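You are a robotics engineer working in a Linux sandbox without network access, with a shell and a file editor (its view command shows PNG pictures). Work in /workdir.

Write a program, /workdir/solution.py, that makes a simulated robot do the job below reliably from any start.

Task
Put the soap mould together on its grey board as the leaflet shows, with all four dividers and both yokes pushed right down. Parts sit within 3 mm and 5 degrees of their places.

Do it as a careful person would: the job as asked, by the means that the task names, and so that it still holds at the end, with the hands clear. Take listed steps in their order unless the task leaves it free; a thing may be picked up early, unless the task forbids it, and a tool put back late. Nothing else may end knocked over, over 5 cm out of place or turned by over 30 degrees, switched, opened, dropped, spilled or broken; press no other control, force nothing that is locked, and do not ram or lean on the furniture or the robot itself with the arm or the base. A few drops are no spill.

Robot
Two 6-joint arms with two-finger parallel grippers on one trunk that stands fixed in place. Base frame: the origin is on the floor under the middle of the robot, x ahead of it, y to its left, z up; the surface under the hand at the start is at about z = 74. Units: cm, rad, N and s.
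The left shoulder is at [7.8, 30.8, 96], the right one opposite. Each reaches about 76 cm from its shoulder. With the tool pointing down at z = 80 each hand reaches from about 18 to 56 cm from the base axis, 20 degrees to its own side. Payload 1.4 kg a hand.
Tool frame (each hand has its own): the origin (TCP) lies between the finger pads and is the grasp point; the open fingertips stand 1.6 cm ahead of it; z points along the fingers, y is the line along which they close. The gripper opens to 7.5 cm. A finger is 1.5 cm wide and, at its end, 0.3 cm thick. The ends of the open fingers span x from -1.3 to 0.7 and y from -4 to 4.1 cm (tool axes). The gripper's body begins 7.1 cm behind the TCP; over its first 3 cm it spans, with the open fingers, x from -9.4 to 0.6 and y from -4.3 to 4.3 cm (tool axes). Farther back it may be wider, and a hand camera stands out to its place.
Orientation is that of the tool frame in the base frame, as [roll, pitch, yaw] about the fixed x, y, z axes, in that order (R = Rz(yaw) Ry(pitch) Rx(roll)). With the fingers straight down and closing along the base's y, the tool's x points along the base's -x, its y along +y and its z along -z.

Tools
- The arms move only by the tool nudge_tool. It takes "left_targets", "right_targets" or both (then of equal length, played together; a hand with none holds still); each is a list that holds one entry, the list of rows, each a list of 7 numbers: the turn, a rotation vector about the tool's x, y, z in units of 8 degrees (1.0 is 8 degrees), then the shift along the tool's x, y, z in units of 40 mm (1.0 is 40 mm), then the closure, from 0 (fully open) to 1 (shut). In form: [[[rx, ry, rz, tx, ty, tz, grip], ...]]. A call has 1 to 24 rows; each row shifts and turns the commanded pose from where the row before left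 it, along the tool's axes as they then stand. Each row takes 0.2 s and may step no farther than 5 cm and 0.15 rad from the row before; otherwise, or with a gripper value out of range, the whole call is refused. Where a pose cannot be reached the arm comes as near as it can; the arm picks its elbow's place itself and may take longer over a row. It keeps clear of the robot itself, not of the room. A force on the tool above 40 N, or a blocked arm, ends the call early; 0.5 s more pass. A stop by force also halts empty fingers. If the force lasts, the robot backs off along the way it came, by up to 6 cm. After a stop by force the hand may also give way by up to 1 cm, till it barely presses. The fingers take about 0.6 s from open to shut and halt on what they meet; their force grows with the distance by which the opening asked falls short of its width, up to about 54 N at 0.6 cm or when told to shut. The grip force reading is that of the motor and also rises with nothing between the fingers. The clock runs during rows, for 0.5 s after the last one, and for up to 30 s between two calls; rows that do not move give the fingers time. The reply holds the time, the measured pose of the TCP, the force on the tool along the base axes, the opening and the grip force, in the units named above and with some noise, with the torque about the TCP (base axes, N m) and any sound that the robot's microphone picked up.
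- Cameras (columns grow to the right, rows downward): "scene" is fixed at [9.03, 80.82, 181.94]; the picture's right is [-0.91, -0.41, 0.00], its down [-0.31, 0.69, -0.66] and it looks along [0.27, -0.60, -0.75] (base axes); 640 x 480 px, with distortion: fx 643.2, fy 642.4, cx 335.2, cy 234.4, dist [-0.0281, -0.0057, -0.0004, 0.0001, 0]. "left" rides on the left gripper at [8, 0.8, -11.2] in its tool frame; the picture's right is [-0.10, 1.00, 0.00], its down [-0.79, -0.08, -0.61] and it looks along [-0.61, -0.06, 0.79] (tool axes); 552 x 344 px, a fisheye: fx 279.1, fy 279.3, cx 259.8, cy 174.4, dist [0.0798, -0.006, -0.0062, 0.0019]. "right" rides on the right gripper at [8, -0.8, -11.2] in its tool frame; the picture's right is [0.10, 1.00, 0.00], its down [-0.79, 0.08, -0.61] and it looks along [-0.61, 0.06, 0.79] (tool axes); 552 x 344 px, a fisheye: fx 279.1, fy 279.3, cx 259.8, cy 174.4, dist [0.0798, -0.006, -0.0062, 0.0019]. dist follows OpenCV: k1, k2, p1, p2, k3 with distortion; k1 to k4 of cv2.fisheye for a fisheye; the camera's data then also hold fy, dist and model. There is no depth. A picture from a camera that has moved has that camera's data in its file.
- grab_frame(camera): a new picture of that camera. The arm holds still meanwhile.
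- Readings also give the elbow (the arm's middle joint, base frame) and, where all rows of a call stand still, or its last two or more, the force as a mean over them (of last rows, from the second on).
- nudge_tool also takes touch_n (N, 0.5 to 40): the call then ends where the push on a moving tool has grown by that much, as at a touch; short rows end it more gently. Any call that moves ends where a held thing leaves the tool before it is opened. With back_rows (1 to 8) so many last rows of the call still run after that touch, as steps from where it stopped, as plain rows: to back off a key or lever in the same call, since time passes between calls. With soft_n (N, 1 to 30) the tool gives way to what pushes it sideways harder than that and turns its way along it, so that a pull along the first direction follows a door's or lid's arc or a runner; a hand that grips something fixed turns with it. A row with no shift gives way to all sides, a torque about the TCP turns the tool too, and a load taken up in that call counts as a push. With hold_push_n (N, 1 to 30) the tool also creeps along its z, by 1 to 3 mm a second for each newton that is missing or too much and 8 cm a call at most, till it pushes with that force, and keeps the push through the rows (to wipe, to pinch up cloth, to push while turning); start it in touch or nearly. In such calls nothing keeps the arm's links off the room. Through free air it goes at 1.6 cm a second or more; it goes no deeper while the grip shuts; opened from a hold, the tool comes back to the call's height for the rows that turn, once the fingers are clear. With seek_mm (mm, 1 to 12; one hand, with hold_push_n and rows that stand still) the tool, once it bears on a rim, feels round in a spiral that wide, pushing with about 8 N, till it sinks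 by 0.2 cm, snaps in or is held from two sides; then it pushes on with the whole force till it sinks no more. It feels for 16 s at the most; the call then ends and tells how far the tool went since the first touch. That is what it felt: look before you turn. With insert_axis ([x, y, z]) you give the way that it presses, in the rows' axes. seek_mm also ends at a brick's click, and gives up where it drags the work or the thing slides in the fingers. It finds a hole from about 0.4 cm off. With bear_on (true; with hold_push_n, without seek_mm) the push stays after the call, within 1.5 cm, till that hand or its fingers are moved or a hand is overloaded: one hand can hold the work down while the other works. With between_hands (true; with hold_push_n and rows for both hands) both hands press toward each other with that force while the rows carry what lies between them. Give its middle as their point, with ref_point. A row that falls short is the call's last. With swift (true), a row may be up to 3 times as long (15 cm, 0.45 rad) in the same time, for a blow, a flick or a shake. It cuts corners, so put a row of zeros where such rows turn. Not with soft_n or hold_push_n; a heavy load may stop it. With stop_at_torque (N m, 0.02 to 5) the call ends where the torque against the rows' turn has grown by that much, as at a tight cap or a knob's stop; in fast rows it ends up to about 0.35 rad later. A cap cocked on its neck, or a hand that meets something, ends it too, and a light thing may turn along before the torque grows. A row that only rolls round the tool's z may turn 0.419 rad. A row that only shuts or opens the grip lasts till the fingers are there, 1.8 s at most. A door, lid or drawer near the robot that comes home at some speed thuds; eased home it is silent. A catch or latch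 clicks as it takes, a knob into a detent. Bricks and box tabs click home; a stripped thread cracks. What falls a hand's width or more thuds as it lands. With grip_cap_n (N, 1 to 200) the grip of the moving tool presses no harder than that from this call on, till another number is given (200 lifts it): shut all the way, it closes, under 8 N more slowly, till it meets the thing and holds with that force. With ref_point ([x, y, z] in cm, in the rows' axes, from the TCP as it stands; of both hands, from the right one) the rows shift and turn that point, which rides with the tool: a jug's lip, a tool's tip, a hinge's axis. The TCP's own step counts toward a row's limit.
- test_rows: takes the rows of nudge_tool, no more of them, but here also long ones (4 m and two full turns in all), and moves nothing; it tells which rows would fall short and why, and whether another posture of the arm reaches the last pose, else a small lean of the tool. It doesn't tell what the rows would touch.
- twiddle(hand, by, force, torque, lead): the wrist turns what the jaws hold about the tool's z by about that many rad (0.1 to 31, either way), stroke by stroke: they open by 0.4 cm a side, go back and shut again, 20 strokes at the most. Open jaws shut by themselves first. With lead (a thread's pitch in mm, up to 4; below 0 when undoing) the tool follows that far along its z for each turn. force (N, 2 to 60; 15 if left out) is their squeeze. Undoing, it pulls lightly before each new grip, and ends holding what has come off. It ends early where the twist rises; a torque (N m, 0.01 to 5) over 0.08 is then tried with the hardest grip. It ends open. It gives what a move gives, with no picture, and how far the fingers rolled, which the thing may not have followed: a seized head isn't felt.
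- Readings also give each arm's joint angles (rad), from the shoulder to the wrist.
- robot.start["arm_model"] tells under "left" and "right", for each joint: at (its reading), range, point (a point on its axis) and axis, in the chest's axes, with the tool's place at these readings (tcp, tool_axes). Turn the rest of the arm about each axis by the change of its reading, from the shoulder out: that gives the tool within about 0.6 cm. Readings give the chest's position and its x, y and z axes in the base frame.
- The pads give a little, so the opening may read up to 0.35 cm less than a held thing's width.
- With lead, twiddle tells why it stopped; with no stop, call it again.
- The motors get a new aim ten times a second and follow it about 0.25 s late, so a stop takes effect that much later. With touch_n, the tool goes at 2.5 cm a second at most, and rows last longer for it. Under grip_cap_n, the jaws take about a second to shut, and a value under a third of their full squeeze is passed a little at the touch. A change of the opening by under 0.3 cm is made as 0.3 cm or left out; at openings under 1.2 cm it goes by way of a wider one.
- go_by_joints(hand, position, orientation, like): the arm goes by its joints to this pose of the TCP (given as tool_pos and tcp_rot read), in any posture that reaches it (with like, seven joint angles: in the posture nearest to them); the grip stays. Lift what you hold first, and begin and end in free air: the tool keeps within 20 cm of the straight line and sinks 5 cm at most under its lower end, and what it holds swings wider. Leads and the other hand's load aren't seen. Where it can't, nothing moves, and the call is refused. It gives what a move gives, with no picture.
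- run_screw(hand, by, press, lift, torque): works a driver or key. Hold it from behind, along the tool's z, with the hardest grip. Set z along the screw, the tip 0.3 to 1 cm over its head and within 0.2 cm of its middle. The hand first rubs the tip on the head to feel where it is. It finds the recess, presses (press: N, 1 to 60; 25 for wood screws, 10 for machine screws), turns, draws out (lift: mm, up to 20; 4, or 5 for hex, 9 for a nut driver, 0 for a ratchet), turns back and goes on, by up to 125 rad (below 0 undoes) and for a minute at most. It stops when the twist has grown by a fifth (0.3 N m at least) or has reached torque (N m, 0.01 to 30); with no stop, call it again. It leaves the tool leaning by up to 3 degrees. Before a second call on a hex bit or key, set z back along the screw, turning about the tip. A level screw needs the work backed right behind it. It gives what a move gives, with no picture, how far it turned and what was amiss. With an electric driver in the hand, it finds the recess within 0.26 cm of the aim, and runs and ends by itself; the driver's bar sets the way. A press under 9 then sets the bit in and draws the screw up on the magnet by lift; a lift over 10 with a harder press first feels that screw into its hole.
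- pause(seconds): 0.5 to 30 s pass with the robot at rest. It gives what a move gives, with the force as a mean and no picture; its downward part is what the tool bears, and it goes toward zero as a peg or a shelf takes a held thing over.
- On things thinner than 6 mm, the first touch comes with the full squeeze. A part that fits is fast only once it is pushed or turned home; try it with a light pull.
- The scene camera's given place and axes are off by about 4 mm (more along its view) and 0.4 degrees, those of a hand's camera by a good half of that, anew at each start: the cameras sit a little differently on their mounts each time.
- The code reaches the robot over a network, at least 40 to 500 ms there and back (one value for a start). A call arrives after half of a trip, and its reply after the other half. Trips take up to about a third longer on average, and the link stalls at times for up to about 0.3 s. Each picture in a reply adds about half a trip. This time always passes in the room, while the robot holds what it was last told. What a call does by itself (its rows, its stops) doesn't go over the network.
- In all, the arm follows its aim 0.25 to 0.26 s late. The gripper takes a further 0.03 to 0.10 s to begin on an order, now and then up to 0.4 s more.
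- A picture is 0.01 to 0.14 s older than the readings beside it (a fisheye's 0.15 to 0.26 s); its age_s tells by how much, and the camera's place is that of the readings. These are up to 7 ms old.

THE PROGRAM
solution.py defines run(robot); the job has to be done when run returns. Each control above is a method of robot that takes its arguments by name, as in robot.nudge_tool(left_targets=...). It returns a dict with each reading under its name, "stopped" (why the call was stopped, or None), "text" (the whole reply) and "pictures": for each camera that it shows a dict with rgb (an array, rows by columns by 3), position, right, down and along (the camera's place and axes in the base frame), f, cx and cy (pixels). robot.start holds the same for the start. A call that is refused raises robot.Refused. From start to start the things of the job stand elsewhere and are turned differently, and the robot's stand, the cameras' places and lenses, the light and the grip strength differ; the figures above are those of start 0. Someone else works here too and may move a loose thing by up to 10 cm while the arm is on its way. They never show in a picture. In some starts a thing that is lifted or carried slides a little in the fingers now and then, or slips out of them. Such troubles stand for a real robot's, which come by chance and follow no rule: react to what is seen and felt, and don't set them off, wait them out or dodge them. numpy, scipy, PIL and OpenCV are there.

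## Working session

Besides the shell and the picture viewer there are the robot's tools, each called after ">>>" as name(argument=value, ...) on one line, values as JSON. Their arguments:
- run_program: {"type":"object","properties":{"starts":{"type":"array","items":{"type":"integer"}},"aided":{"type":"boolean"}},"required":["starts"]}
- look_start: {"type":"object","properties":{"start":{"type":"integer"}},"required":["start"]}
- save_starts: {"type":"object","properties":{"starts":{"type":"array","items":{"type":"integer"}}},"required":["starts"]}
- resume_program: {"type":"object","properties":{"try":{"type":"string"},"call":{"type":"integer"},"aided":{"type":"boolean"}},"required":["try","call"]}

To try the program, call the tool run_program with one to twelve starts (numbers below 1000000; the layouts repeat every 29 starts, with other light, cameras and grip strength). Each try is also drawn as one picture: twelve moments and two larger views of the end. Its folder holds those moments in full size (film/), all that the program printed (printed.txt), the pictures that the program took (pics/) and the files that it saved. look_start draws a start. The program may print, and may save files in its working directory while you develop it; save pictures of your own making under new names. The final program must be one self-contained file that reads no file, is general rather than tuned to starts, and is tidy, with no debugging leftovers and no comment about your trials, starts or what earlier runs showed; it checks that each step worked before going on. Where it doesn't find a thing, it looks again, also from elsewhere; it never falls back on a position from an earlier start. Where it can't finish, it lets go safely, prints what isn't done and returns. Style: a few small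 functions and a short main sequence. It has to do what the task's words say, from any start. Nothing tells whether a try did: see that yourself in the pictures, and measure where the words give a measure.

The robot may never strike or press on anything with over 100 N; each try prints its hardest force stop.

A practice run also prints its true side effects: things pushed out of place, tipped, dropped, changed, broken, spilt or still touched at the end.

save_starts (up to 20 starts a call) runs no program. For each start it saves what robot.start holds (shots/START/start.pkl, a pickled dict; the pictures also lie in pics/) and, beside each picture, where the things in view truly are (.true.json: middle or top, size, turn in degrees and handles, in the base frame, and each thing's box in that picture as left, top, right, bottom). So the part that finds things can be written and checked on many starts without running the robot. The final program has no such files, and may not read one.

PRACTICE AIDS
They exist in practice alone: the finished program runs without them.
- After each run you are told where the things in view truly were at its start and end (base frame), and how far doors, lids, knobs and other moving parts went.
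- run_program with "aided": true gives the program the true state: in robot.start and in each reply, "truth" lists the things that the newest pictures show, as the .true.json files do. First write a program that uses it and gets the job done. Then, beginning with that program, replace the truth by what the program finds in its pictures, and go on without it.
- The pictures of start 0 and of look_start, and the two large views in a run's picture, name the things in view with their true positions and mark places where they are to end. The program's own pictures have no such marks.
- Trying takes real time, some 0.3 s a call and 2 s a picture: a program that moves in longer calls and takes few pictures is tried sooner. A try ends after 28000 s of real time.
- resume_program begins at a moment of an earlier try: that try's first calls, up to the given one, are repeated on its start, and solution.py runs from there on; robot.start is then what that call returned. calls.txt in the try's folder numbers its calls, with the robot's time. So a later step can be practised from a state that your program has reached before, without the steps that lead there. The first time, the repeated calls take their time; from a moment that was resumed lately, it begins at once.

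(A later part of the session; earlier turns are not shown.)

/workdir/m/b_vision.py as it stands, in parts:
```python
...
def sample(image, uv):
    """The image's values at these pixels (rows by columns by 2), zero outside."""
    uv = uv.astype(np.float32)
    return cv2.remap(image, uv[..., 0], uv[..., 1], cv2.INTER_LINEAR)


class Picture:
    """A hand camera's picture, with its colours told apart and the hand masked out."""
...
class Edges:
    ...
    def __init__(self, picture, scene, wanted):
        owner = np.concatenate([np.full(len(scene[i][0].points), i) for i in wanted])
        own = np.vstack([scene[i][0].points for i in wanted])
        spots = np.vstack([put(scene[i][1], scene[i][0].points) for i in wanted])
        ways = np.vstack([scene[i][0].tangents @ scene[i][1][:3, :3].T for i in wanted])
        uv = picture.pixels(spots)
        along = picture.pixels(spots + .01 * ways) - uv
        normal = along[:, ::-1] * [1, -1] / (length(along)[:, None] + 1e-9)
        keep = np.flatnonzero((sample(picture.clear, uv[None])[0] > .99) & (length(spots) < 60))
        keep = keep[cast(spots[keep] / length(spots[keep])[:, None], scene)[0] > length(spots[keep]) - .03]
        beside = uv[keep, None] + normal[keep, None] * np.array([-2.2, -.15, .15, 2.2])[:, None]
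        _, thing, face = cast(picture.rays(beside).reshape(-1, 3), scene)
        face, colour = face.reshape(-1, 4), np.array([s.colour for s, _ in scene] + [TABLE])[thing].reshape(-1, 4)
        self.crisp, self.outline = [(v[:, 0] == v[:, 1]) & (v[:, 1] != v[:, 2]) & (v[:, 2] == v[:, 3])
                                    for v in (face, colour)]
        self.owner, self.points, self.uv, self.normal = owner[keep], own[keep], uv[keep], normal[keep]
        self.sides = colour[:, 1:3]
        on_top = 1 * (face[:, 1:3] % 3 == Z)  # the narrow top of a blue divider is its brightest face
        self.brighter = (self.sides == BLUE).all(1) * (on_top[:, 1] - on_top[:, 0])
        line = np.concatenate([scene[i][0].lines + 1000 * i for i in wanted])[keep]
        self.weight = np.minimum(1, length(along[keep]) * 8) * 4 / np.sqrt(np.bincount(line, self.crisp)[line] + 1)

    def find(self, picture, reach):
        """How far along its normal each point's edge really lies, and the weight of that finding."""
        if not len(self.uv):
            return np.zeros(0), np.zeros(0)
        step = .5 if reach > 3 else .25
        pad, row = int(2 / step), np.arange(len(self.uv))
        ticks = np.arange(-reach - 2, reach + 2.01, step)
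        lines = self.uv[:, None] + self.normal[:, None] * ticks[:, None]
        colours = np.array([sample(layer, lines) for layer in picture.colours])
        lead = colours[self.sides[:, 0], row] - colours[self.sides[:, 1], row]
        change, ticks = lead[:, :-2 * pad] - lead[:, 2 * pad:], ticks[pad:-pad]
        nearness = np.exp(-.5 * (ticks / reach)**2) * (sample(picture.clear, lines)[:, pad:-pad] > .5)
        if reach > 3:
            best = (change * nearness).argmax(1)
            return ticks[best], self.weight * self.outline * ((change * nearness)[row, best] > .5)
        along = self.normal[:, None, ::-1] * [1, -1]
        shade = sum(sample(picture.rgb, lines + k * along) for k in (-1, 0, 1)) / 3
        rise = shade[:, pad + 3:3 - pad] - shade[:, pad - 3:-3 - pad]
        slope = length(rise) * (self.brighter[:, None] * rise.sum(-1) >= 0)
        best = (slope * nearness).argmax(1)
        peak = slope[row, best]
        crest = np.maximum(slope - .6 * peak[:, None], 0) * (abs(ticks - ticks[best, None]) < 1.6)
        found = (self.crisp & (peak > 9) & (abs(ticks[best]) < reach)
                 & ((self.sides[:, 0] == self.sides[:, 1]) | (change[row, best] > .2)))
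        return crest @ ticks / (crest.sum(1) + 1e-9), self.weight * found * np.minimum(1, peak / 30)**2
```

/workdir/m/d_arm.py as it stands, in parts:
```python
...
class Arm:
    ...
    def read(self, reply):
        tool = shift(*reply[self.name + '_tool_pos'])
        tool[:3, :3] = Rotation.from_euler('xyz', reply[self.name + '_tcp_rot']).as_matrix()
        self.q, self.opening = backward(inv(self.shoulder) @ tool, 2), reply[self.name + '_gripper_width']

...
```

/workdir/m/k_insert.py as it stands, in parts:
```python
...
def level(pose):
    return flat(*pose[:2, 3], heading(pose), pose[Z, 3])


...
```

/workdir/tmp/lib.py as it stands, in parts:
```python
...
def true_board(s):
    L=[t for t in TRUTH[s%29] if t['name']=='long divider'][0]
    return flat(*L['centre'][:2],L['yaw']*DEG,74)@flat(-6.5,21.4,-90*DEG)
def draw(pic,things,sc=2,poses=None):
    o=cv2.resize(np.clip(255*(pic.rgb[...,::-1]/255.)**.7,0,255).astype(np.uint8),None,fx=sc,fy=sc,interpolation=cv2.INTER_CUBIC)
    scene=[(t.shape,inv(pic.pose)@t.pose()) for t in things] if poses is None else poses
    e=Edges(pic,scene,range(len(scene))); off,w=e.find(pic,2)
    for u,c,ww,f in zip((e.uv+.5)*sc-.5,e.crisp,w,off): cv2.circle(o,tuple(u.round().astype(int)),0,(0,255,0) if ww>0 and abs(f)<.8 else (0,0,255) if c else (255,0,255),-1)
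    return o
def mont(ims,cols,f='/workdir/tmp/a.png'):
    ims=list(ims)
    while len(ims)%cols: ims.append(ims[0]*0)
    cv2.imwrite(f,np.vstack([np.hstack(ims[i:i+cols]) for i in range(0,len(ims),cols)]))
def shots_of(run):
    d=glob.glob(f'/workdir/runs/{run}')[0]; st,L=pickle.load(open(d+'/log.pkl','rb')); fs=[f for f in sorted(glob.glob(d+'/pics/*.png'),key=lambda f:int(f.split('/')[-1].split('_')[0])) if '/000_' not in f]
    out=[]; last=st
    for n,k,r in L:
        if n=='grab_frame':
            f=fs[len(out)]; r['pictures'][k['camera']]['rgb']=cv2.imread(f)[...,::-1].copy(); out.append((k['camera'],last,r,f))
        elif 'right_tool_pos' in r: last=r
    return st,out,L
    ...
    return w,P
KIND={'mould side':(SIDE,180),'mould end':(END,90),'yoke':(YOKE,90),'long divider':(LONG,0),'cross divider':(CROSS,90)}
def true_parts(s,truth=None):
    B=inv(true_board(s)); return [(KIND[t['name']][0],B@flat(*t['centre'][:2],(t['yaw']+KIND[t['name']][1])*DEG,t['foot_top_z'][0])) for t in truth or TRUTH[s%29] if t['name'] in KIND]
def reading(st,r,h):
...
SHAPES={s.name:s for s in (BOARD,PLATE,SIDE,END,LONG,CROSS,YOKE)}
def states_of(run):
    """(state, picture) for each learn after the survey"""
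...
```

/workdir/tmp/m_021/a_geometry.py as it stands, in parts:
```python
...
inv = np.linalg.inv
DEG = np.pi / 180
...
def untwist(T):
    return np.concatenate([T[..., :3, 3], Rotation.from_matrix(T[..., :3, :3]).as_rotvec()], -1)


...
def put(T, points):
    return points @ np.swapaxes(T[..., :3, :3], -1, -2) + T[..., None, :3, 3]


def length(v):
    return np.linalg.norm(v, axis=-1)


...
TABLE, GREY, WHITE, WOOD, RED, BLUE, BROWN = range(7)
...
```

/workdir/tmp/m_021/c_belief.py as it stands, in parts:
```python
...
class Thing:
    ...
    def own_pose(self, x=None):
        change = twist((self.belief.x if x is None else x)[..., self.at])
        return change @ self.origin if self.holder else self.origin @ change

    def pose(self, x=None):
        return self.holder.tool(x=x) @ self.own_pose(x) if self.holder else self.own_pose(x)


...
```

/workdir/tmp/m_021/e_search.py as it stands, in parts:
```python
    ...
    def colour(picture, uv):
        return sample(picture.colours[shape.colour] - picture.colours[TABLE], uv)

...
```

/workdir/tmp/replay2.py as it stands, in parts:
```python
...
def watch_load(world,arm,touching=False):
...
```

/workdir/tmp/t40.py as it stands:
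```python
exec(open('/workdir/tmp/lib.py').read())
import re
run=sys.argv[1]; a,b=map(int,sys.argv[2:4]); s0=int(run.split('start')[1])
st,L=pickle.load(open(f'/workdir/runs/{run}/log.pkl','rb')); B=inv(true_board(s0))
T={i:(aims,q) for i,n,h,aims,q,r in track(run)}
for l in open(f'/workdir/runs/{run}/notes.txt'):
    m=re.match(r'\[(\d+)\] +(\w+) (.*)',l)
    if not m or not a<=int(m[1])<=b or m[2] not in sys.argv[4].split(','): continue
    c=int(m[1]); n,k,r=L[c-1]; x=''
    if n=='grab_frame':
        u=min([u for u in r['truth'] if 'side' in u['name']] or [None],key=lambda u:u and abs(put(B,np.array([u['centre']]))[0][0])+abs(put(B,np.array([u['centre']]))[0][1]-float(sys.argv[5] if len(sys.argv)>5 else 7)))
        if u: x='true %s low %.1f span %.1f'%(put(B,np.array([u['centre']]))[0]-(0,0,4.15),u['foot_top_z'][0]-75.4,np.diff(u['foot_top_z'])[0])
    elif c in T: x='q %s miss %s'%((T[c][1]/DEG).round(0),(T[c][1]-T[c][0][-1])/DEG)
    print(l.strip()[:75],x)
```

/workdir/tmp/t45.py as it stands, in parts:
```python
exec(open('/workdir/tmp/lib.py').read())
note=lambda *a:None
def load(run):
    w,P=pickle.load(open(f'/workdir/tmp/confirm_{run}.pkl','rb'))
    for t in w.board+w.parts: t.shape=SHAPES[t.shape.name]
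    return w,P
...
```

```bash
cd /workdir; cat tmp/t45.py | head -30; cat > tmp/t48.py <<'E'
# offline watch_load on logged picks: t48.py shape part/of [runs]
exec(open('/workdir/tmp/lib.py').read())
import os
if os.environ.get('PATCH'): exec(os.environ['PATCH'])
NM={'side':'mould side','end':'mould end'}; notes=[]
def note(*a): notes.append(' '.join(map(str,a)))
k,n=map(int,sys.argv[2].split('/')); runs=sys.argv[3:] or [f[10:-4] for f in sorted(glob.glob('tmp/picks_*.pkl'))][k::n]
for run in runs:
    st,S,L=shots_of(run); calls=[i+1 for i,c in enumerate(L) if c[0]=='grab_frame']; B=inv(true_board(int(run.split('start')[1])))
    for c in pickle.load(open(f'tmp/picks_{run}.pkl','rb')):
        if sys.argv[1] not in c['shape'] and sys.argv[1]!='all': continue
        w=pickle.loads(c['world']); arm=[a for a in w.arms if a.name==c['arm']][0]
        for t in w.board+w.parts: t.shape=SHAPES[t.shape.name]
        todo=list(c['calls'][:int(os.environ.get('N',8))]); errs=[]; notes.clear(); now=[0]
        def picture():
            now[0]=todo.pop(0)[0]; h,last,r,f=S[calls.index(now[0])]; arm.read(last); return Picture(r['pictures'][h],arm)
        arm.picture=picture; arm.rise=lambda h:None; part=arm.load; sh=part.shape
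        while todo:
            try: watch_load(w,arm,todo[0][1])
            except IndexError: break
            except Trouble: notes.append('TROUBLE'); break
            T=part.pose(); mid=put(T,np.array([[0,0,sh.height/2]]))[0]; u=[u for u in L[now[0]-1][2]['truth'] if u['name']==NM.get(sh.name,sh.name)]
            if not u: continue
            u=min(u,key=lambda u:length(put(B,np.array([u['centre']]))[0]-mid)); z=put(T,np.array(list(product(*sh.bounds))))[:,2]
            d=(mid-put(B,np.array([u['centre']]))[0])@level(T)[:3,:3]
            errs.append(((np.diff(u['foot_top_z'])[0]-np.ptp(z))/(2*sh.half_length)/DEG,d[0]*10,d[2]*10))
        e=np.array(errs).reshape(-1,3)
        print(run,sh.name[:5],c['calls'][0][0],'piv',e[:,0].round(1),'along,up',np.median(e[1:,1:],0).round(1) if len(e)>1 else '','own %.1f'%(untwist(part.own_pose()@inv(part.origin))[4]/DEG),'S'*sum('SLID' in x for x in notes),'TROUBLE'*('TROUBLE' in notes),flush=True)
        if os.environ.get('V'): print('\n'.join(notes))
E
export OMP_NUM_THREADS=1; time (python3 tmp/t48.py cross 0/2 > tmp/o0 & python3 tmp/t48.py cross 1/2 > tmp/o1; wait); sort tmp/o0 tmp/o1 | tee tmp/cross_old.txt
```

```text
exec(open('/workdir/tmp/lib.py').read())
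note=lambda *a:None
def load(run):
    w,P=pickle.load(open(f'/workdir/tmp/confirm_{run}.pkl','rb'))
    for t in w.board+w.parts: t.shape=SHAPES[t.shape.name]
    return w,P
if __name__=='__main__':
    w,P=load(sys.argv[1]); parts=[p for p in w.parts]
    for p in parts: p.reset(p.pose(),LET_GO)
    examine(w,P,parts,6,.03); sh=examine(w,P,parts,3,1)
    for p,s in zip(parts,sh): print(p.shape.name,round(s,2),misfit(p,p.seat).ravel()[1:]*10,untwist(inv(p.seat)@p.pose())[3]/DEG)
    print([(p.arm.name,p.pose[:3,3]) for p in P])
    mont([draw(p,w.board+w.parts,4)[150:950,600:1600] for p in P],2)
021_start69 cross 353 piv [-0.3  4.3  3.8  3.8  3.7  3.6] along,up [0.4 2. ] own 0.0  
021_start69 cross 384 piv [-0.3 -0.   0.4 -0.4 -0.2  0.4 -0.2] along,up [ 0.7 -0.1] own -0.3  
021_start69 cross 426 piv [-0.3 -0.   0.5  0.4  0.4  0.4  0.4  0.4] along,up [ 0.2 -0. ] own -0.0  
021_start82 cross 271 piv [ 0.4 -0.3  0.3 -0.2  0.3  0.3  0.4  0.9] along,up [ 0.7 -0. ] own -0.4  
021_start82 cross 341 piv [ 0.8 -0.4  0.5  0.4  0.7 -0.4  0.4  0.4] along,up [-0.2  0. ] own -0.3  
021_start82 cross 399 piv [5.  5.1 5.7 5.3 5.3 4.9 5.1] along,up [-1.5  4.4] own 0.3  
021_start85 cross 497 piv [-0.3  0.3 -0.2 -0.3  0.2  0.4  0.5] along,up [ 1.  -0.2] own 0.8 S 
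021_start85 cross 553 piv [-0.6  3.2  3.3  2.9  3.   2.3  2.2  2.4] along,up [-0.1  1.6] own 1.6  
021_start85 cross 609 piv [-0.3  0.3 -0.1  2.8  2.2  2.8  2.7  2.1] along,up [-0.   1.4] own -0.0  
022_start30 cross 265 piv [-0.  -0.1 -0.1  0.4  0.4  0.4  0.8] along,up [0.7 0.3] own -0.2  
022_start30 cross 300 piv [0.3 3.7 3.7 3.6 3.8 3.  3.2 3.8] along,up [0.4 2.3] own 0.2  
022_start30 cross 347 piv [ 0.5  0.4  0.4 -0.1  0.4  0.4  0.4] along,up [0.2 0.4] own -0.1  
022_start62 cross 334 piv [-0.1  1.3  1.2  1.2  0.9  0.3  0.4] along,up [ 1.9 -1.1] own 3.7 S 
022_start62 cross 375 piv [-0.2 -0.4 -0.   0.3  0.3  0.4 -0.3] along,up [ 0.6 -0.1] own -0.4  
022_start62 cross 415 piv [0.3 2.8 3.3 3.6 2.8 2.7 2.8] along,up [0.4 2.2] own 0.1  
022_start69 cross 237 piv [-0.4  0.7  0.4  0.4  0.4 -0.2  0.4 -0. ] along,up [ 0.5 -0.5] own -0.3  
022_start69 cross 285 piv [-0.3 -0.7 -0.1  0.3  0.4  0.3] along,up [0.6 0.5] own -0.4  
022_start69 cross 321 piv [ 0.4  0.2 -0.2  0.4 -0.1  0.8  0.4 -0. ] along,up [ 0.6 -0. ] own -0.4  
022_start69 cross 467 piv [-0.1 -0.1 -0.4  0.7  0.8  0.8  0.8] along,up [-0.2  0.6] own 4.8 S 
022_start89 cross 373 piv [ 0.3  0.4 -0.2  0.4  0.9  0.4  0.7 -0.3] along,up [ 0.9 -0.5] own -0.3  
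022_start89 cross 414 piv [6.  5.4 5.2 4.5 4.6 3.5 3.8] along,up [2.2 0.6] own 7.8 S 
022_start89 cross 513 piv [0.3 0.5 0.4 0.3 0.4 0.1] along,up [ 0.5 -0.5] own 0.1  
023_start100 cross 321 piv [10.5 11.1 10.8 10.8 10.6 10.2  9.7] along,up [3.  4.8] own 6.4 S 
023_start100 cross 556 piv [0.2 5.3 5.2 5.1 5.1 5.2 4.7 4.5] along,up [0.  3.7] own 0.5  
023_start100 cross 660 piv [-0.   2.8  3.2  3.1  2.9  2.6  2.4  2.4] along,up [-0.4  2.4] own 0.8  
023_start101 cross 264 piv [3.7 3.5 7.  6.9 6.5 5.7 5.7] along,up [0.6 3.7] own 1.4  
023_start101 cross 326 piv [-0.2  0.4  0.1  0.9  0.5  0.3  0.9  0.8] along,up [ 0.9 -0.4] own -0.6  
023_start101 cross 388 piv [0.3 0.2 0.4 0.4 0.5 0.4] along,up [-0.2  0.4] own -0.1  
023_start102 cross 229 piv [ 0.1  0.2 -0.   0.3 -0.2 -0.2 -0.3  0.4] along,up [ 1.1 -0.4] own -0.3  
023_start102 cross 281 piv [-0.  -0.1  0.5  0.4  0.4  0.4 -0.2  0.5] along,up [0.3 0.6] own -0.1  
023_start102 cross 329 piv [-0.1  0.2  0.2  0.8  0.5  0.4  0.3] along,up [0.2 0. ] own -0.3  
023_start106 cross 379 piv [ 0.4  0.  -0.4 -0.1  0.5  0.5  0.5] along,up [0.1 0.8] own -0.6  
023_start106 cross 416 piv [-0.1 -0.1 -0.1  0.3 -0.1 -0.   0.4  0.4] along,up [0.5 0.4] own -0.4  
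023_start106 cross 469 piv [-0.  -0.1 -0.1 -0.1  0.4  0.4  0.4  0.3] along,up [0.4 1.2] own -0.4  
023_start109 cross 339 piv [-0.7  0.1  0.4  0.9  0.8  0.9] along,up [ 0.7 -0.1] own -0.5  
023_start109 cross 371 piv [-0.4  0.4 -0.2  0.9  0.2  0.8] along,up [ 0.4 -0.4] own -0.6  
023_start109 cross 404 piv [-0.  -0.1 -0.2 -0.2 -0.1 -0.3] along,up [0.1 0.2] own -0.2  
023_start91 cross 219 piv [ 0.4 -0.7  0.9  0.9  0.8  0.9  0.9] along,up [ 0.7 -0.2] own -0.4  
023_start91 cross 257 piv [-0.  -0.4 -0.3  0.3  0.9  0.4  0.8  0.8] along,up [0.6 0.2] own -0.5  
023_start91 cross 300 piv [ 0.4 -0.1  0.4 -0.   0.4 -0.3 -0.1  0.2] along,up [0.3 0.3] own -0.2  
real	1m3.236s
user	1m56.734s
sys	0m1.245s
```

```bash
cd /workdir; cp -r m tmp/m_023; python3 - <<'E'
p='m/b_vision.py'; s=open(p).read()
s=s.replace('''        keep = np.flatnonzero((sample(picture.clear, uv[None])[0] > .99) & (length(spots) < 60))
''','''        clear, before_hand = sample(picture.clear, uv[None])[0] > .99, put(picture.arm.mount, spots)[:, X] > 1.2
        keep = np.flatnonzero((clear | before_hand & (abs(normal[:, Y]) > .9)) & (length(spots) < 60))
''')
s=s.replace('''        self.sides = colour[:, 1:3]
        on_top = 1 * (face[:, 1:3] % 3 == Z)  # the narrow top of a blue divider is its brightest face
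        self.brighter = (self.sides == BLUE).all(1) * (on_top[:, 1] - on_top[:, 0])
''','''        self.sides, self.masked, axes = colour[:, 1:3], ~clear[keep], face[:, 1:3] % 3
        # The narrow top of a blue divider is brighter than its broad faces.
        self.brighter = ((self.sides == BLUE) & (axes != X)).all(1) * (axes[:, 1] - axes[:, 0])
''')
s=s.replace('''(sample(picture.clear, lines)[:, pad:-pad] > .5)''','''(sample(picture.clear, lines)[:, pad:-pad] + self.masked[:, None] > .5)''')
open(p,'w').write(s)
E
cat > tmp/t49.py <<'E'
exec(open('/workdir/tmp/lib.py').read())
out=[]
for a in sys.argv[1:]:
    run,c=a.split(':'); c=int(c)
    s,pic=[(s,p) for s,p in states_of(run) if s['call']==c][-1]
    o=draw(pic(),None,5,s['scene']); x=1370 if s['arm']=='right' else 1230; o=o[300:1000,x-100:x+100].copy(); cv2.putText(o,a[4:],(5,25),0,.6,(255,255,255),2); out.append(o)
mont(out,8)
E
python3 tmp/t49.py 023_start100:327 023_start100:559 023_start101:267 023_start101:329 023_start102:232 023_start106:382 023_start109:342 023_start91:222 2>&1 | tail -3; grep -A12 'MOVE cross' runs/023_start10[1269]/notes.txt runs/023_start91/notes.txt | grep load | awk '{print $1}' | head -40
```

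```text
runs/023_start101/notes.txt-[264]
runs/023_start101/notes.txt-[267]
runs/023_start101/notes.txt-[270]
runs/023_start101/notes.txt-[276]
runs/023_start101/notes.txt-[326]
runs/023_start101/notes.txt-[329]
runs/023_start101/notes.txt-[335]
runs/023_start101/notes.txt-[388]
runs/023_start101/notes.txt-[391]
runs/023_start101/notes.txt-[395]
runs/023_start101/notes.txt-[399]
runs/023_start102/notes.txt-[229]
runs/023_start102/notes.txt-[232]
runs/023_start102/notes.txt-[238]
runs/023_start102/notes.txt-[281]
runs/023_start102/notes.txt-[284]
runs/023_start102/notes.txt-[288]
runs/023_start102/notes.txt-[291]
runs/023_start102/notes.txt-[329]
runs/023_start102/notes.txt-[332]
runs/023_start102/notes.txt-[338]
runs/023_start106/notes.txt-[379]
runs/023_start106/notes.txt-[382]
runs/023_start106/notes.txt-[388]
runs/023_start106/notes.txt-[416]
runs/023_start106/notes.txt-[419]
runs/023_start106/notes.txt-[425]
runs/023_start106/notes.txt-[469]
runs/023_start106/notes.txt-[472]
runs/023_start106/notes.txt-[478]
runs/023_start109/notes.txt-[339]
runs/023_start109/notes.txt-[342]
runs/023_start109/notes.txt-[346]
runs/023_start109/notes.txt-[350]
runs/023_start109/notes.txt-[371]
runs/023_start109/notes.txt-[374]
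runs/023_start109/notes.txt-[378]
runs/023_start109/notes.txt-[382]
runs/023_start109/notes.txt-[404]
runs/023_start109/notes.txt-[407]
```

View /workdir/tmp/a.png

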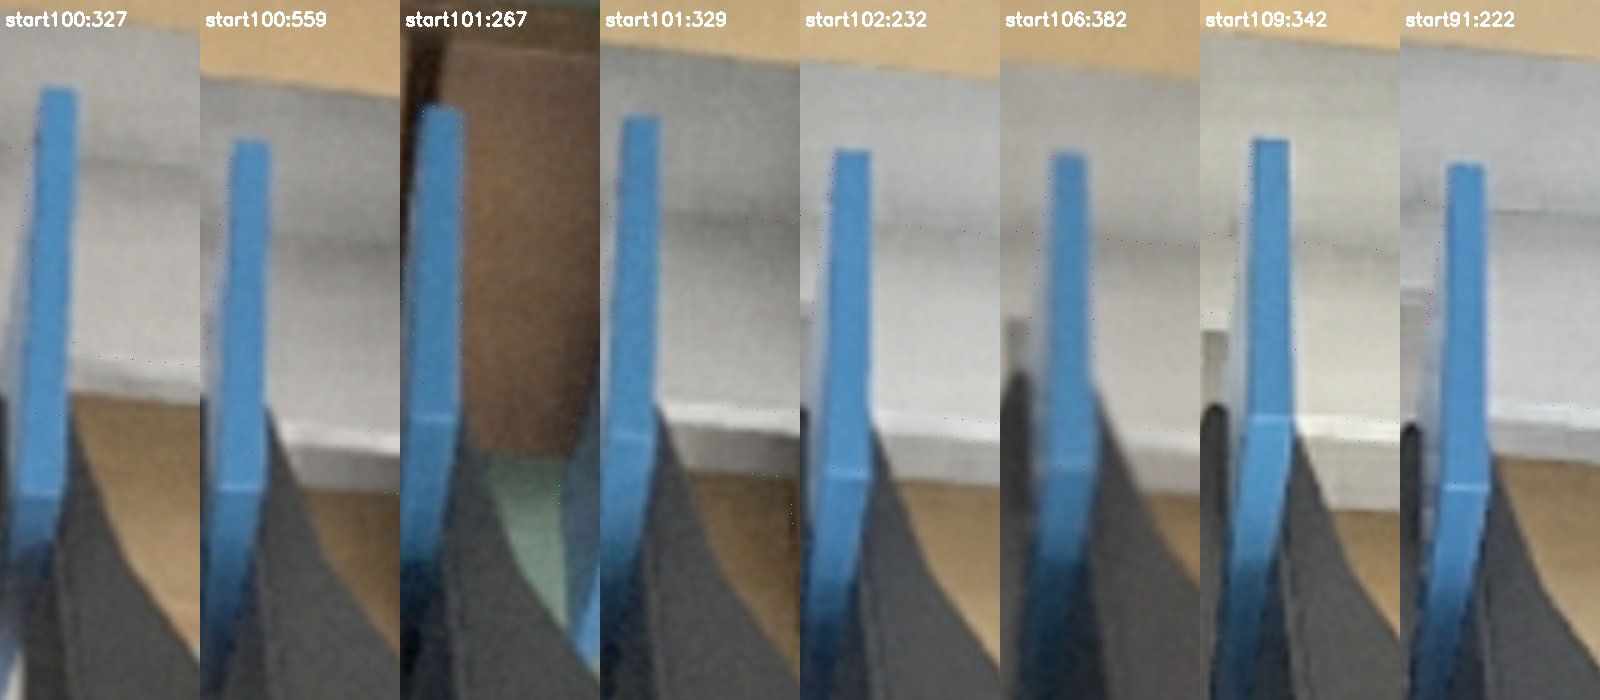

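```bash
cd /workdir; export OMP_NUM_THREADS=1; (python3 tmp/t48.py cross 0/2 > tmp/o0 & python3 tmp/t48.py cross 1/2 > tmp/o1; wait); sort tmp/o0 tmp/o1 | tee tmp/cross_new.txt
```

```text
021_start69 cross 353 piv [-0.3  4.3  3.8  3.8  3.7  3.6] along,up [0.4 2. ] own 0.0  
021_start69 cross 384 piv [-0.4  0.2 -0.3 -0.5 -0.7 -0.4 -0.7] along,up [ 0.6 -0.3] own 0.6  
021_start69 cross 426 piv [-0.3 -0.5  0.   0.1  0.  -0.1 -0.1 -0.1] along,up [ 0.2 -0.2] own 0.6  
021_start82 cross 271 piv [-0.  -0.4 -0.4 -0.5 -0.4 -0.6 -0.5 -0. ] along,up [ 0.4 -0.5] own 0.6  
021_start82 cross 341 piv [ 0.7 -0.4 -0.3 -0.5 -0.2 -0.6 -0.5 -0.4] along,up [-0.3 -0.3] own 0.7  
021_start82 cross 399 piv [5.  5.1 5.7 5.3 5.3 4.9 5.1] along,up [-1.5  4.4] own 0.3  
021_start85 cross 497 piv [-0.7  0.5 -0.4 -0.5 -0.   0.3  0.4] along,up [ 0.9 -0.3] own 0.8 S 
021_start85 cross 553 piv [-0.6  3.2  2.9  3.1  2.3  2.2  2.2] along,up [-0.2  1.6] own 1.7  
021_start85 cross 609 piv [-0.7  0.  -0.7  2.2  1.7  2.7  2.3] along,up [0.2 1.7] own 0.2 S 
022_start30 cross 265 piv [-0.  -0.6 -0.7 -0.3 -0.5 -0.5  0.1] along,up [0.6 0. ] own 0.5  
022_start30 cross 300 piv [0.3 3.7 3.7 3.6 3.8 3.  3.2 3.8] along,up [0.3 2.3] own 0.2  
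022_start30 cross 347 piv [-0.4 -0.4 -0.4 -0.8 -0.5 -0.5 -0.6] along,up [0.2 0.1] own 1.0  
022_start62 cross 334 piv [-0.   0.2  0.3  0.5  0.2 -0.2 -0. ] along,up [ 1.7 -1.1] own 4.4 S 
022_start62 cross 375 piv [-0.7 -0.5 -0.8 -0.2 -0.2 -0.4 -0.5] along,up [ 0.5 -0.3] own 0.4  
022_start62 cross 415 piv [-0.4  2.2  2.5  2.7  2.   1.9  1.6] along,up [0.4 2. ] own 1.5  
022_start69 cross 237 piv [-0.4 -0.1 -0.3 -0.3 -0.3 -0.6 -0.3 -0.6] along,up [ 0.5 -0.8] own 0.3  
022_start69 cross 285 piv [-0.4 -0.9 -0.3  0.2  0.4  0.3] along,up [0.6 0.5] own -0.4  
022_start69 cross 321 piv [-0.3 -0.5 -0.6 -0.3 -0.7 -0.  -0.4 -0.7] along,up [ 0.6 -0.3] own 0.3  
022_start69 cross 467 piv [ 0.2  0.4 -0.3  0.4  0.3  0.2 -6.1] along,up [-0.4  1.4] own -2.6 SS 
022_start89 cross 373 piv [ 0.4  0.3 -0.2  0.5  0.8  0.4  0.6 -0.3] along,up [ 0.8 -0.5] own -0.2  
022_start89 cross 414 piv [-1.  -1.7 -1.6 -1.9 -1.5 -1.6 -1.7] along,up [ 1.6 -2.8] own 13.4 S 
022_start89 cross 513 piv [-0.6 -0.3 -0.2 -0.1 -0.3 -0.5] along,up [ 0.5 -0.7] own 0.7  
023_start100 cross 321 piv [10.5 11.1 10.9 10.9 10.8 10.3  9.9] along,up [2.9 4.9] own 6.2 S 
023_start100 cross 556 piv [0.2 5.3 5.2 5.1 5.1 5.2 4.7 4.5] along,up [0.1 3.6] own 0.5  
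023_start100 cross 660 piv [-0.3  2.7  3.   2.9  2.6  2.   1.7  1.6] along,up [-0.4  2.2] own 1.6  
023_start101 cross 264 piv [3.7 3.5 7.  6.7 6.1 5.2] along,up [1.  4.1] own 0.7  
023_start101 cross 326 piv [-0.1  0.1  0.4  0.6  0.   0.   0.3  0.4] along,up [ 0.6 -0.6] own 0.1  
023_start101 cross 388 piv [-0.1  0.2 -0.1 -0.2 -0.   0.1] along,up [-0.3  0.6] own -0.6  
023_start102 cross 229 piv [-0.6 -0.7 -1.  -0.5 -0.9 -0.9 -0.8 -0.6] along,up [ 1.  -0.8] own 0.8  
023_start102 cross 281 piv [-0.6 -0.4  0.  -0.   0.   0.1 -0.3  0. ] along,up [0.3 0.4] own 0.4  
023_start102 cross 329 piv [-0.1 -0.8 -0.3 -0.3 -0.6 -0.5 -0.3] along,up [ 0.2 -0.4] own 0.7  
023_start106 cross 379 piv [-0.3 -0.5 -0.1 -0.6  0.   0.  -0.2] along,up [0.1 0.6] own 0.1  
023_start106 cross 416 piv [-0.6 -0.4 -0.4  0.2 -0.4 -0.6 -0.1 -0.3] along,up [0.4 0.2] own 0.2  
023_start106 cross 469 piv [-0.4 -0.5 -0.7  0.5 -0.  -0.1 -0.2 -0.2] along,up [0.3 1. ] own 0.1  
023_start109 cross 339 piv [-0.4  0.3  0.3  0.8  0.6  0.8] along,up [ 0.7 -0.1] own -0.4  
023_start109 cross 371 piv [-0.4  0.4 -0.1  0.7  0.1  0.7] along,up [ 0.4 -0.3] own -0.5  
023_start109 cross 404 piv [-0.3 -0.4 -0.8 -0.9 -0.8 -0.9] along,up [0.  0.4] own -0.8  
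023_start91 cross 219 piv [ 0.2 -0.4  0.7  0.3  0.1  0.1  0. ] along,up [ 0.6 -0.3] own 0.5  
023_start91 cross 257 piv [-0.9 -0.5 -0.6 -0.4  0.  -0.4 -0.2 -0.2] along,up [ 0.3 -0.1] own 0.6  
023_start91 cross 300 piv [-0.3 -0.5 -0.2 -0.5  0.  -0.8 -0.4 -0.2] along,up [0.2 0.2] own 0.2  
```

```bash
cd /workdir; cp tmp/m_023/b_vision.py m/b_vision.py; for r in 023_start100:550:600 022_start30:295:330 021_start82:395:420 023_start101:258:290; do IFS=: read a b c <<< $r; awk -F'[][]' -v b=$b -v c=$c '$2>=b && $2<=c' runs/$a/notes.txt | grep -E 'load|SLID|down|MOVE' | head -7| cut -c1-130; done
```

```text
[552]   down [ 0.07  0.07  0.02 -0.03  0.13 -0.23]
[556]   load 24.0 0.83 open 0.32 [ 0.  0.  0.  0. -0.  0.] 0.06
[559]   load 19.0 1.0 open 0.32 [ 0.04  0.    0.01 -0.25  0.25  0.07] 0.0
[565]   load 20.0 0.95 open 0.32 [ 0.04  0.    0.01 -0.37  0.32  0.05] 0.01
[571]   load 20.0 0.95 open 0.32 [ 0.04  0.    0.01 -0.42  0.35  0.06] 0.0
[577]   load 20.0 0.9 open 0.32 [ 0.04  0.    0.01 -0.43  0.37  0.08] 0.02
[580]   load 15.0 0.87 open 0.32 [ 0.04  0.    0.01 -0.45  0.46  0.09] 0.01
[296]   down [-0.1   0.03 -0.04  0.02  0.    0.06]
[300]   load 29.0 0.9 open 0.32 [0. 0. 0. 0. 0. 0.] 0.04
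[303]   load 27.0 0.81 open 0.32 [ 0.07  0.01  0.   -0.14  0.23  0.04] 0.0
[309]   load 27.0 0.89 open 0.32 [ 0.06  0.01  0.   -0.26  0.24 -0.02] 0.0
[315]   load 27.0 0.89 open 0.32 [ 0.07  0.01 -0.   -0.29  0.25 -0.04] 0.0
[321]   load 25.0 0.88 open 0.32 [ 0.07  0.01 -0.01 -0.3   0.3  -0.04] 0.0
[325]   load 20.0 0.85 open 0.32 [ 0.07  0.01 -0.01 -0.32  0.24 -0.07] 0.0
[395]   down [-0.   -0.04 -0.01  0.05 -0.16  0.04]
[399]   load 38.0 0.97 open 0.31 [ 0.19 -0.    0.03  0.14  0.43  0.14] 0.03
[402]   load 34.0 0.88 open 0.31 [ 0.18 -0.01  0.03  0.07  0.43  0.12] 0.01
[406]   load 35.0 0.83 open 0.31 [ 0.17 -0.01  0.03  0.07  0.4   0.1 ] 0.13
[411]   load 37.0 0.86 open 0.31 [ 0.17 -0.01  0.04  0.06  0.4   0.09] 0.04
[415]   load 30.0 0.83 open 0.31 [ 0.16 -0.01  0.04  0.07  0.28  0.06] 0.0
[418]   load 28.0 0.68 open 0.31 [ 0.16 -0.01  0.04  0.08  0.19  0.05] 0.0
[260]   down [ 0.07  0.08  0.02 -0.2  -0.02 -0.28]
[264]   load 30.0 0.97 open 0.33 [ 0.  0. -0.  0. -0.  0.] 0.25
[267]   load 29.0 1.0 open 0.33 [0.07 0.01 0.01 0.01 0.25 0.21] 0.0
[270]   load 27.0 0.85 open 0.33 [ 0.06  0.01  0.01 -0.04  0.13  0.14] 0.01
[276]   load 30.0 0.77 open 0.33 [ 0.06  0.01  0.01 -0.11  0.25  0.16] 0.19
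[280]   load 24.0 0.83 open 0.33 [ 0.04  0.01  0.02 -0.14  0.36  0.17] 0.01
[285]   load 26.0 0.77 open 0.33 [ 0.05  0.    0.02 -0.17  0.67  0.18] 0.15
```

```bash
cd /workdir; for s in 106 109; do echo == $s; n=$(grep -n 'MOVE side' runs/023_start$s/notes.txt | sed -n 2p | sed 's/.*\[\([0-9]*\)\].*/\1/'); python3 tmp/t40.py 023_start$s $n $((n+150)) SLID,hook,sink,DIP,DOWN -7 | sed '/DOWN/q'; done; for s in 100 101 103 105; do echo == $s; python3 tmp/t40.py 023_start$s 30 150 SLID,hook,sink,DIP,DOWN 7 | sed '/DOWN/q'; done
```

```text
== 106
[117]   hook [2.41 0.95 0.6  5.55 8.  ] q [-42.  54.  66.  47.  -9. -50.] miss [ 0.23 -0.59  1.27 -0.75 -0.74 -0.58]
[118]   sink 0.1 [3.26 1.41 1.32 3.21 6.25] q [-42.  54.  67.  47.  -9. -50.] miss [ 0.08 -0.79  0.03  0.33 -0.67 -0.31]
[119]   sink -0.4 [3.07 2.12 2.19 0.4  4.33] q [-42.  55.  67.  46.  -9. -50.] miss [-0.   -1.13  0.1   0.42 -0.75  0.25]
[121]   DIP 1.15 [1.34 1.18 2.06 0.11 6.62] 0 0 true [ 0.2  -6.8   0.05] low 0.0 span 5.5
[138]   hook [ 3.15  1.03  1.9   7.18 11.17] q [-42.  54.  66.  48.  -9. -50.] miss [ 0.19 -0.83  1.7  -0.85 -0.76 -0.26]
[139]   sink 0.1 [3.26 2.05 0.79 4.58 7.34] q [-42.  55.  66.  47.  -9. -50.] miss [-0.03 -0.98  0.56  0.27 -0.36  0.4 ]
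[140]   sink -0.4 [1.44 2.61 4.05 2.18 5.99] q [-42.  55.  67.  46.  -9. -50.] miss [-0.2  -1.35  0.57  0.54 -0.55 -0.39]
[142]   DIP 1.15 [1.   1.14 2.23 2.15 7.07] 0 0 true [ 0.2  -6.8   0.05] low 0.0 span 5.7
[156]   hook [2.56 1.02 1.24 4.65 7.04] q [-42.  55.  66.  48.  -9. -50.] miss [ 0.11 -0.63  1.74 -1.19 -0.5  -0.3 ]
[157]   sink 0.1 [2.23 2.08 1.32 2.32 5.37] q [-42.  55.  66.  47.  -9. -51.] miss [ 0.02 -0.87  0.57  0.01 -0.58  0.4 ]
[158]   sink -0.4 [3.65 1.35 1.8  1.07 5.17] q [-42.  55.  66.  47.  -9. -50.] miss [ 0.1  -1.28  0.39  0.36 -0.66 -0.23]
[160]   DIP 1.15 [1.33 1.03 1.64 0.55 6.51] 0 0 true [ 0.2  -6.8   0.05] low 0.0 span 5.5
[180]   hook [2.28 0.49 0.55 4.82 7.02] q [-42.  55.  66.  48.  -8. -50.] miss [-0.02 -0.82  2.42 -1.57 -0.39 -0.2 ]
[181]   sink 0.1 [0.79 1.8  2.79 3.22 6.02] q [-42.  55.  66.  47.  -8. -50.] miss [-0.27 -1.1   1.16 -0.23 -0.45  0.71]
[182]   sink -0.4 [3.23 1.05 0.38 1.24 4.89] q [-42.  55.  66.  47.  -9. -50.] miss [ 0.01 -1.34  0.84  0.23 -0.61  0.52]
[184]   DIP 1.15 [1.01 1.23 1.4  1.27 6.5 ] 0 0.05 true [ 0.2  -6.8   0.05] low 0.0 span 5.6
[200]   hook [3.6  0.62 0.82 6.82 9.01] q [-42.  55.  66.  48.  -8. -50.] miss [-0.06 -0.68  2.02 -1.38 -0.38 -0.12]
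[201]   sink 0.1 [1.74 2.75 3.41 3.75 6.04] q [-42.  55.  66.  47.  -8. -50.] miss [-0.36 -0.78  0.79 -0.25 -0.3   0.65]
[202]   sink -0.4 [3.66 1.53 0.87 1.35 4.2 ] q [-42.  55.  67.  47.  -8. -50.] miss [-0.03 -1.14  0.83 -0.05 -0.33  0.51]
[204]   DIP 1.15 [1.04 1.06 1.31 0.92 6.28] 0 -0.05 true [ 0.2  -6.9   0.05] low 0.0 span 5.5
[224]   hook [1.67 0.84 0.32 6.55 8.8 ] q [-42.  55.  65.  49.  -8. -50.] miss [-0.06 -0.62  2.06 -1.39 -0.41 -0.24]
[225]   sink 0.1 [1.97 2.18 1.85 3.02 6.17] q [-42.  55.  65.  48.  -8. -50.] miss [-0.07 -0.63  0.72 -0.37 -0.45 -0.27]
[226]   sink -0.4 [2.75 1.13 1.36 1.73 4.82] q [-42.  55.  66.  47.  -8. -50.] miss [-0.09 -0.97  0.5   0.15 -0.4  -0.05]
[228]   DIP 1.15 [1.   0.99 1.56 1.11 5.88] 0.08 0 true [ 0.2  -6.8   0.05] low 0.0 span 5.5
[229]   sink -0.7 [1.11 1.   0.76 1.82 5.14] q [-42.  56.  65.  48.  -8. -50.] miss [ 0.08 -1.53  2.04 -0.52 -0.56 -0.07]
[229]   DOWN [1.11 1.   0.76 1.82 5.14] q [-42.  56.  65.  48.  -8. -50.] miss [ 0.08 -1.53  2.04 -0.52 -0.56 -0.07]
== 109
[96]   hook [2.47 0.14 1.56 5.87 8.  ] q [-51.  47.  82.  48.  -4. -38.] miss [ 0.2  -0.63  1.01 -0.5  -0.87 -0.12]
[97]   sink 0.1 [2.57 0.84 1.19 5.28 7.39] q [-51.  47.  82.  48.  -3. -38.] miss [ 0.13 -0.99 -0.37  1.09 -0.79  0.68]
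[98]   sink -0.4 [2.12 1.25 1.1  3.87 5.69] q [-51.  47.  82.  47.  -3. -38.] miss [ 0.08 -1.43 -0.43  1.57 -0.67  0.45]
[100]   DIP 1.15 [-0.03  0.52  1.48  3.17  7.61] 0 0 true [ 0.1  -6.8   0.55] low 0.2 span 6.2
[111]   hook [3.39 0.52 0.84 6.99 9.59] q [-52.  46.  82.  48.  -3. -38.] miss [-0.   -0.63  0.94 -0.56 -0.59 -0.12]
[112]   sink 0.1 [2.32 2.58 2.65 5.55 8.69] q [-51.  47.  82.  47.  -3. -38.] miss [-0.32 -1.   -0.28  0.78 -0.58  0.55]
[113]   sink -0.4 [2.81 0.66 0.73 3.34 6.49] q [-51.  47.  83.  47.  -3. -38.] miss [ 0.05 -1.47 -0.1   1.06 -0.58 -0.22]
[115]   DIP 1.15 [0.81 0.29 1.09 2.45 9.06] 0 0 true [ 0.2  -6.8   0.55] low 0.1 span 6.4
[128]   hook [3.82 0.97 0.46 6.89 9.81] q [-52.  47.  82.  48.  -3. -38.] miss [-0.19 -0.63  1.07 -0.9  -0.45 -0.16]
[129]   sink 0.1 [1.83 2.87 3.5  4.65 8.13] q [-51.  47.  82.  48.  -3. -38.] miss [-0.38 -0.98  0.03  0.27 -0.44  0.59]
[130]   sink -0.4 [2.57 1.19 0.96 2.9  5.82] q [-52.  47.  82.  47.  -3. -38.] miss [-0.05 -1.31 -0.11  0.87 -0.46 -0.09]
[132]   DIP 1.15 [0.75 0.38 0.55 1.92 8.47] 0 0 true [ 0.2  -6.9   0.55] low 0.0 span 6.5
[146]   hook [3.23 0.7  1.71 7.01 8.85] q [-52.  48.  80.  50.  -3. -38.] miss [-0.08 -0.31  0.45 -0.19 -0.69 -0.04]
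[147]   sink 0.1 [1.75 1.41 1.88 3.37 5.76] q [-52.  48.  81.  49.  -3. -38.] miss [-0.22 -0.69 -0.2   0.62 -0.73  0.67]
[148]   sink -0.4 [2.45 0.99 1.18 2.76 5.15] q [-52.  48.  81.  49.  -3. -38.] miss [-0.01 -1.1  -0.53  1.36 -0.73  0.27]
[150]   DIP 1.15 [0.32 0.68 1.69 1.74 7.84] 0 0.05 true [ 0.1  -6.8   0.45] low 0.0 span 6.5
[168]   hook [2.46 1.09 2.03 5.2  8.17] q [-52.  48.  81.  49.  -2. -37.] miss [-0.03 -0.53  1.43 -1.37 -0.44 -0.06]
[169]   sink 0.1 [2.91 1.82 1.62 4.43 7.96] q [-52.  48.  81.  49.  -2. -38.] miss [-0.13 -0.82 -0.08  0.27 -0.53  0.67]
[170]   sink -0.4 [2.52 1.32 1.99 2.46 6.26] q [-52.  48.  81.  48.  -2. -37.] miss [-0.11 -1.36  0.13  0.49 -0.49  0.09]
[172]   DIP 1.15 [0.23 0.35 1.55 2.06 7.47] 0 -0.05 true [ 0.2  -6.8   0.45] low 0.0 span 6.5
[187]   hook [3.89 0.9  2.23 5.65 8.85] q [-52.  48.  80.  50.  -2. -37.] miss [-0.17 -0.75  1.51 -1.48 -0.4   0.12]
[188]   sink 0.1 [3.1  2.98 4.26 4.72 9.05] q [-52.  48.  80.  49.  -2. -37.] miss [-0.4  -1.07  0.04 -0.32  0.21  0.75]
[189]   sink -0.4 [4.42 2.28 2.24 2.55 7.13] q [-52.  48.  80.  49.  -2. -37.] miss [-0.13 -1.58  0.27  0.14 -0.41  0.77]
[191]   DIP 1.15 [3.96 0.91 1.55 1.95 8.87] 0.08 0 true [ 0.5  -6.8   0.65] low 0.0 span 6.7
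[205]   hook [2.43 0.79 0.5  6.63 8.37] q [-52.  48.  79.  51.  -2. -37.] miss [-0.03 -0.58  1.28 -0.88 -0.57 -0.16]
[206]   sink 0.1 [2.19 1.09 0.81 3.93 5.67] q [-52.  49.  79.  50.  -2. -38.] miss [-0.2  -0.7  -0.02  0.43 -0.56 -0.04]
[207]   sink -0.4 [1.87 1.28 0.72 1.98 2.88] q [-52.  49.  79.  50.  -2. -38.] miss [-0.16 -0.88 -0.35  1.08 -0.46 -0.2 ]
[209]   DIP 1.15 [-1.01  0.27  0.51  1.92  3.13] -0.08 0 true [ 0.1  -6.9   0.25] low 0.0 span 6.1
[210]   sink -0.7 [-0.01 -0.22  0.6   1.65  2.03] q [-52.  49.  79.  50.  -1. -37.] miss [ 0.01 -1.56  1.53  1.1  -0.27  0.01]
[210]   DOWN [-0.01 -0.22  0.6   1.65  2.03] q [-52.  49.  79.  50.  -1. -37.] miss [ 0.01 -1.56  1.53  1.1  -0.27  0.01]
== 100
[63]   SLID [ 0.4   0.    0.3   0.07  1.15 -0.04] 6 82.0 0.62 true [-0.4   6.    2.75] low 1.8 span 7.5
[72]   SLID [-0.35 -0.   -0.25 -0.01  1.18 -0.02] 1 95.0 0.95 true [0.2  6.2  3.95] low 3.3 span 6.8
[85]   hook [-2.46 -1.8  -0.37 11.43 11.04] q [-23.  64.  51.  39. -38. -61.] miss [ 0.01 -0.96  1.47 -0.04  0.61  0.2 ]
[86]   sink 0.1 [-0.81 -3.48 -2.65 12.02  9.49] q [-22.  64.  51.  39. -39. -61.] miss [-0.2  -1.14  0.12  1.26  1.1   0.78]
[88]   DIP 1.15 [ 0.49 -4.16 -3.83 13.01 10.43] 0 0 true [0.1  7.   1.15] low 1.0 span 5.8
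[96]   hook [-2.43 -1.97 -1.47 12.92 10.22] q [-22.  63.  53.  37. -38. -61.] miss [ 0.07 -1.14  2.48 -1.24  0.37  0.04]
[97]   sink 0.1 [-0.54 -3.13 -4.01 11.64 10.33] q [-22.  64.  51.  39. -38. -62.] miss [-0.18 -0.58  0.32  1.03  0.41  0.32]
[99]   DIP 1.15 [ 0.97 -4.76 -5.38 12.41 11.04] 0 0 true [-0.1   7.1   1.15] low 1.1 span 5.7
[119]   hook [-3.87  1.5   1.02 11.24  8.23] q [-22.  64.  52.  38. -39. -61.] miss [-0.08 -0.88  1.79 -0.46 -0.    0.2 ]
[120]   sink 0.1 [-0.93  1.84  0.31  6.55  4.32] q [-22.  64.  53.  38. -39. -61.] miss [-0.4  -0.97  0.67  1.04 -0.03  0.52]
[121]   sink -0.4 [-3.1   2.07  1.19  2.36 -0.05] q [-22.  65.  53.  37. -39. -61.] miss [-0.12 -0.94  0.49  1.05  0.02 -0.02]
[123]   DIP 1.15 [-0.58  0.34 -0.36  2.27 -0.15] 0 0 true [-0.    6.7   0.15] low 0.0 span 5.8
[124]   sink -0.7 [-2.07  1.27  0.02  1.85 -0.56] q [-23.  65.  53.  37. -39. -61.] miss [ 0.13 -0.92 -0.12  1.76 -0.07 -0.21]
[124]   DOWN [-2.07  1.27  0.02  1.85 -0.56] q [-23.  65.  53.  37. -39. -61.] miss [ 0.13 -0.92 -0.12  1.76 -0.07 -0.21]
== 101
[68]   hook [-1.81 -0.53  0.61 12.31 10.21] q [-39.  61.  54.  51. -10. -48.] miss [ 0.36 -1.11  1.69 -0.37 -0.76 -0.32]
[69]   sink 0.1 [-1.17  0.54 -0.43 10.14  9.02] q [-39.  61.  54.  51. -10. -49.] miss [ 0.09 -1.26  0.19  1.28 -0.58  0.22]
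[71]   DIP 1.15 [ 0.78 -0.87 -1.56 10.46  9.33] 0 0 true [-0.    6.9   0.85] low 0.7 span 5.8
[85]   hook [-2.38  0.26  1.49 10.05  7.15] q [-40.  60.  55.  50. -10. -48.] miss [ 0.32 -1.81  3.46 -1.64 -0.63 -0.13]
[86]   sink 0.1 [-0.23 -1.86 -0.51  8.23  5.76] q [-39.  61.  54.  50. -11. -49.] miss [ 0.07 -1.65  2.58  0.21 -0.68  0.54]
[87]   sink -0.4 [-2.02 -0.25 -0.3   2.13 -0.35] q [-39.  61.  54.  50. -11. -49.] miss [ 0.47 -1.37  1.1   0.42 -0.71  0.46]
[89]   DIP 1.15 [-1.   -0.61 -0.88  4.01 -0.14] 0 0 true [0.1  6.8  0.05] low 0.0 span 5.5
[90]   sink -0.7 [-1.79 -1.6  -0.31  3.64  0.21] q [-40.  62.  54.  50. -10. -48.] miss [ 0.59 -1.77  1.96  0.8  -0.87 -0.36]
[90]   DOWN [-1.79 -1.6  -0.31  3.64  0.21] q [-40.  62.  54.  50. -10. -48.] miss [ 0.59 -1.77  1.96  0.8  -0.87 -0.36]
== 103
[64]   SLID [-0.    0.    0.01  0.03 -0.01 -0.04] 6 78.0 0.4 true [0.5  6.2  3.55] low 2.7 span 7.1
[73]   SLID [-0.02 -0.01  0.07 -0.05 -0.35 -0.  ] 6 78.0 0.38 true [0.7  6.5  4.65] low 3.5 span 7.7
[82]   SLID [-0.   -0.    0.01  0.02  0.03 -0.03] 6 78.0 0.4 true [0.4  6.3  3.95] low 3.1 span 7.3
[84]   hook [-2.6  -0.94 -0.19 11.82  8.46] q [-24.  67.  48.  42. -34. -61.] miss [ 0.31 -0.72  1.31  0.27 -0.12 -0.04]
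[85]   sink 0.1 [-2.78  1.05  0.16  9.7   6.37] q [-24.  67.  47.  42. -35. -62.] miss [ 0.17 -0.71 -0.41  2.21 -0.3   0.59]
[86]   sink -0.4 [-3.05  2.1   0.37  5.84  0.48] q [-24.  67.  49.  40. -35. -62.] miss [ 0.19 -1.06  0.57  1.42 -0.72  0.45]
[88]   DIP 1.15 [-1.77  0.62 -0.73  7.31  0.97] 0 0 true [0.1  6.7  0.55] low 0.0 span 6.5
[104]   hook [-1.87  0.56  0.62  9.83  7.75] q [-24.  67.  47.  42. -34. -62.] miss [ 0.25 -0.63  0.96  0.66  0.04 -0.12]
[105]   sink 0.1 [-1.7   1.79 -0.33  6.    4.33] q [-24.  67.  47.  42. -34. -62.] miss [-0.01 -0.57 -0.52  2.14  0.02  0.26]
[106]   sink -0.4 [-1.24  0.09 -0.37  1.38 -0.26] q [-24.  68.  48.  41. -34. -62.] miss [-0.02 -0.81 -0.12  1.79  0.14 -0.4 ]
[108]   SLID [-0.21 -0.   -0.21 -0.02  2.36 -0.02] 6 41.0 0.34 true [0.1  6.7  0.15] low 0.0 span 5.7
[108]   DIP 1.15 [ 0.58 -1.   -0.29 -4.35  5.06] 0 0 true [0.1  6.7  0.15] low 0.0 span 5.7
[109]   sink -0.7 [ 0.44 -1.95 -1.28  4.5   4.29] q [-23.  67.  50.  39. -36. -62.] miss [-0.17 -0.26 -0.96  3.26  1.51 -0.45]
[109]   DOWN [ 0.44 -1.95 -1.28  4.5   4.29] q [-23.  67.  50.  39. -36. -62.] miss [-0.17 -0.26 -0.96  3.26  1.51 -0.45]
== 105
[51]   SLID [ 1.54  0.01  1.66 -0.02  0.23 -0.03] 6 141.0 0.85 true [-21.3   -1.3    2.65] low 2.3 span 6.2
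[64]   SLID [ 0.05  0.    0.06  0.06 -0.21 -0.01] 1 134.0 0.91 true [0.2  6.6  3.35] low 2.5 span 7.3
[75]   hook [-2.44  1.    0.36 10.66  8.81] q [-29.  62.  47.  55. -26. -56.] miss [ 0.29 -0.33  0.27  0.87 -0.16 -0.42]
[76]   sink 0.1 [-0.63 -0.61 -0.26  9.61  7.75] q [-28.  62.  47.  55. -26. -56.] miss [ 0.06 -0.7  -0.85  2.23 -0.13  0.2 ]
[78]   DIP 1.15 [ 1.17 -1.35 -1.11 10.14  8.33] 0 0 true [-0.    6.9   0.95] low 1.0 span 5.5
[98]   hook [-3.05  3.11  1.94  9.23  6.12] q [-28.  62.  47.  55. -26. -56.] miss [ 0.36 -0.61  1.34  0.36 -0.62 -0.48]
[99]   sink 0.1 [-2.66  2.37  1.6   4.26  0.61] q [-28.  62.  48.  53. -26. -56.] miss [ 0.13  0.28  0.9   0.73 -0.63 -0.07]
[100]   sink -0.4 [-1.83  0.97  0.47  2.57 -1.08] q [-28.  62.  49.  53. -26. -56.] miss [ 0.37 -0.99  0.48  1.27 -0.61  0.16]
[102]   DIP 1.15 [ 0.43  0.03 -0.51  1.47 -1.2 ] 0 0 true [-0.    6.9   0.05] low 0.0 span 5.6
[103]   sink -0.7 [-1.04  0.72  0.44  1.1  -1.53] q [-29.  62.  49.  53. -26. -56.] miss [ 0.58 -0.71 -0.12  2.   -0.46 -0.57]
[103]   DOWN [-1.04  0.72  0.44  1.1  -1.53] q [-29.  62.  49.  53. -26. -56.] miss [ 0.58 -0.71 -0.12  2.   -0.46 -0.57]
```

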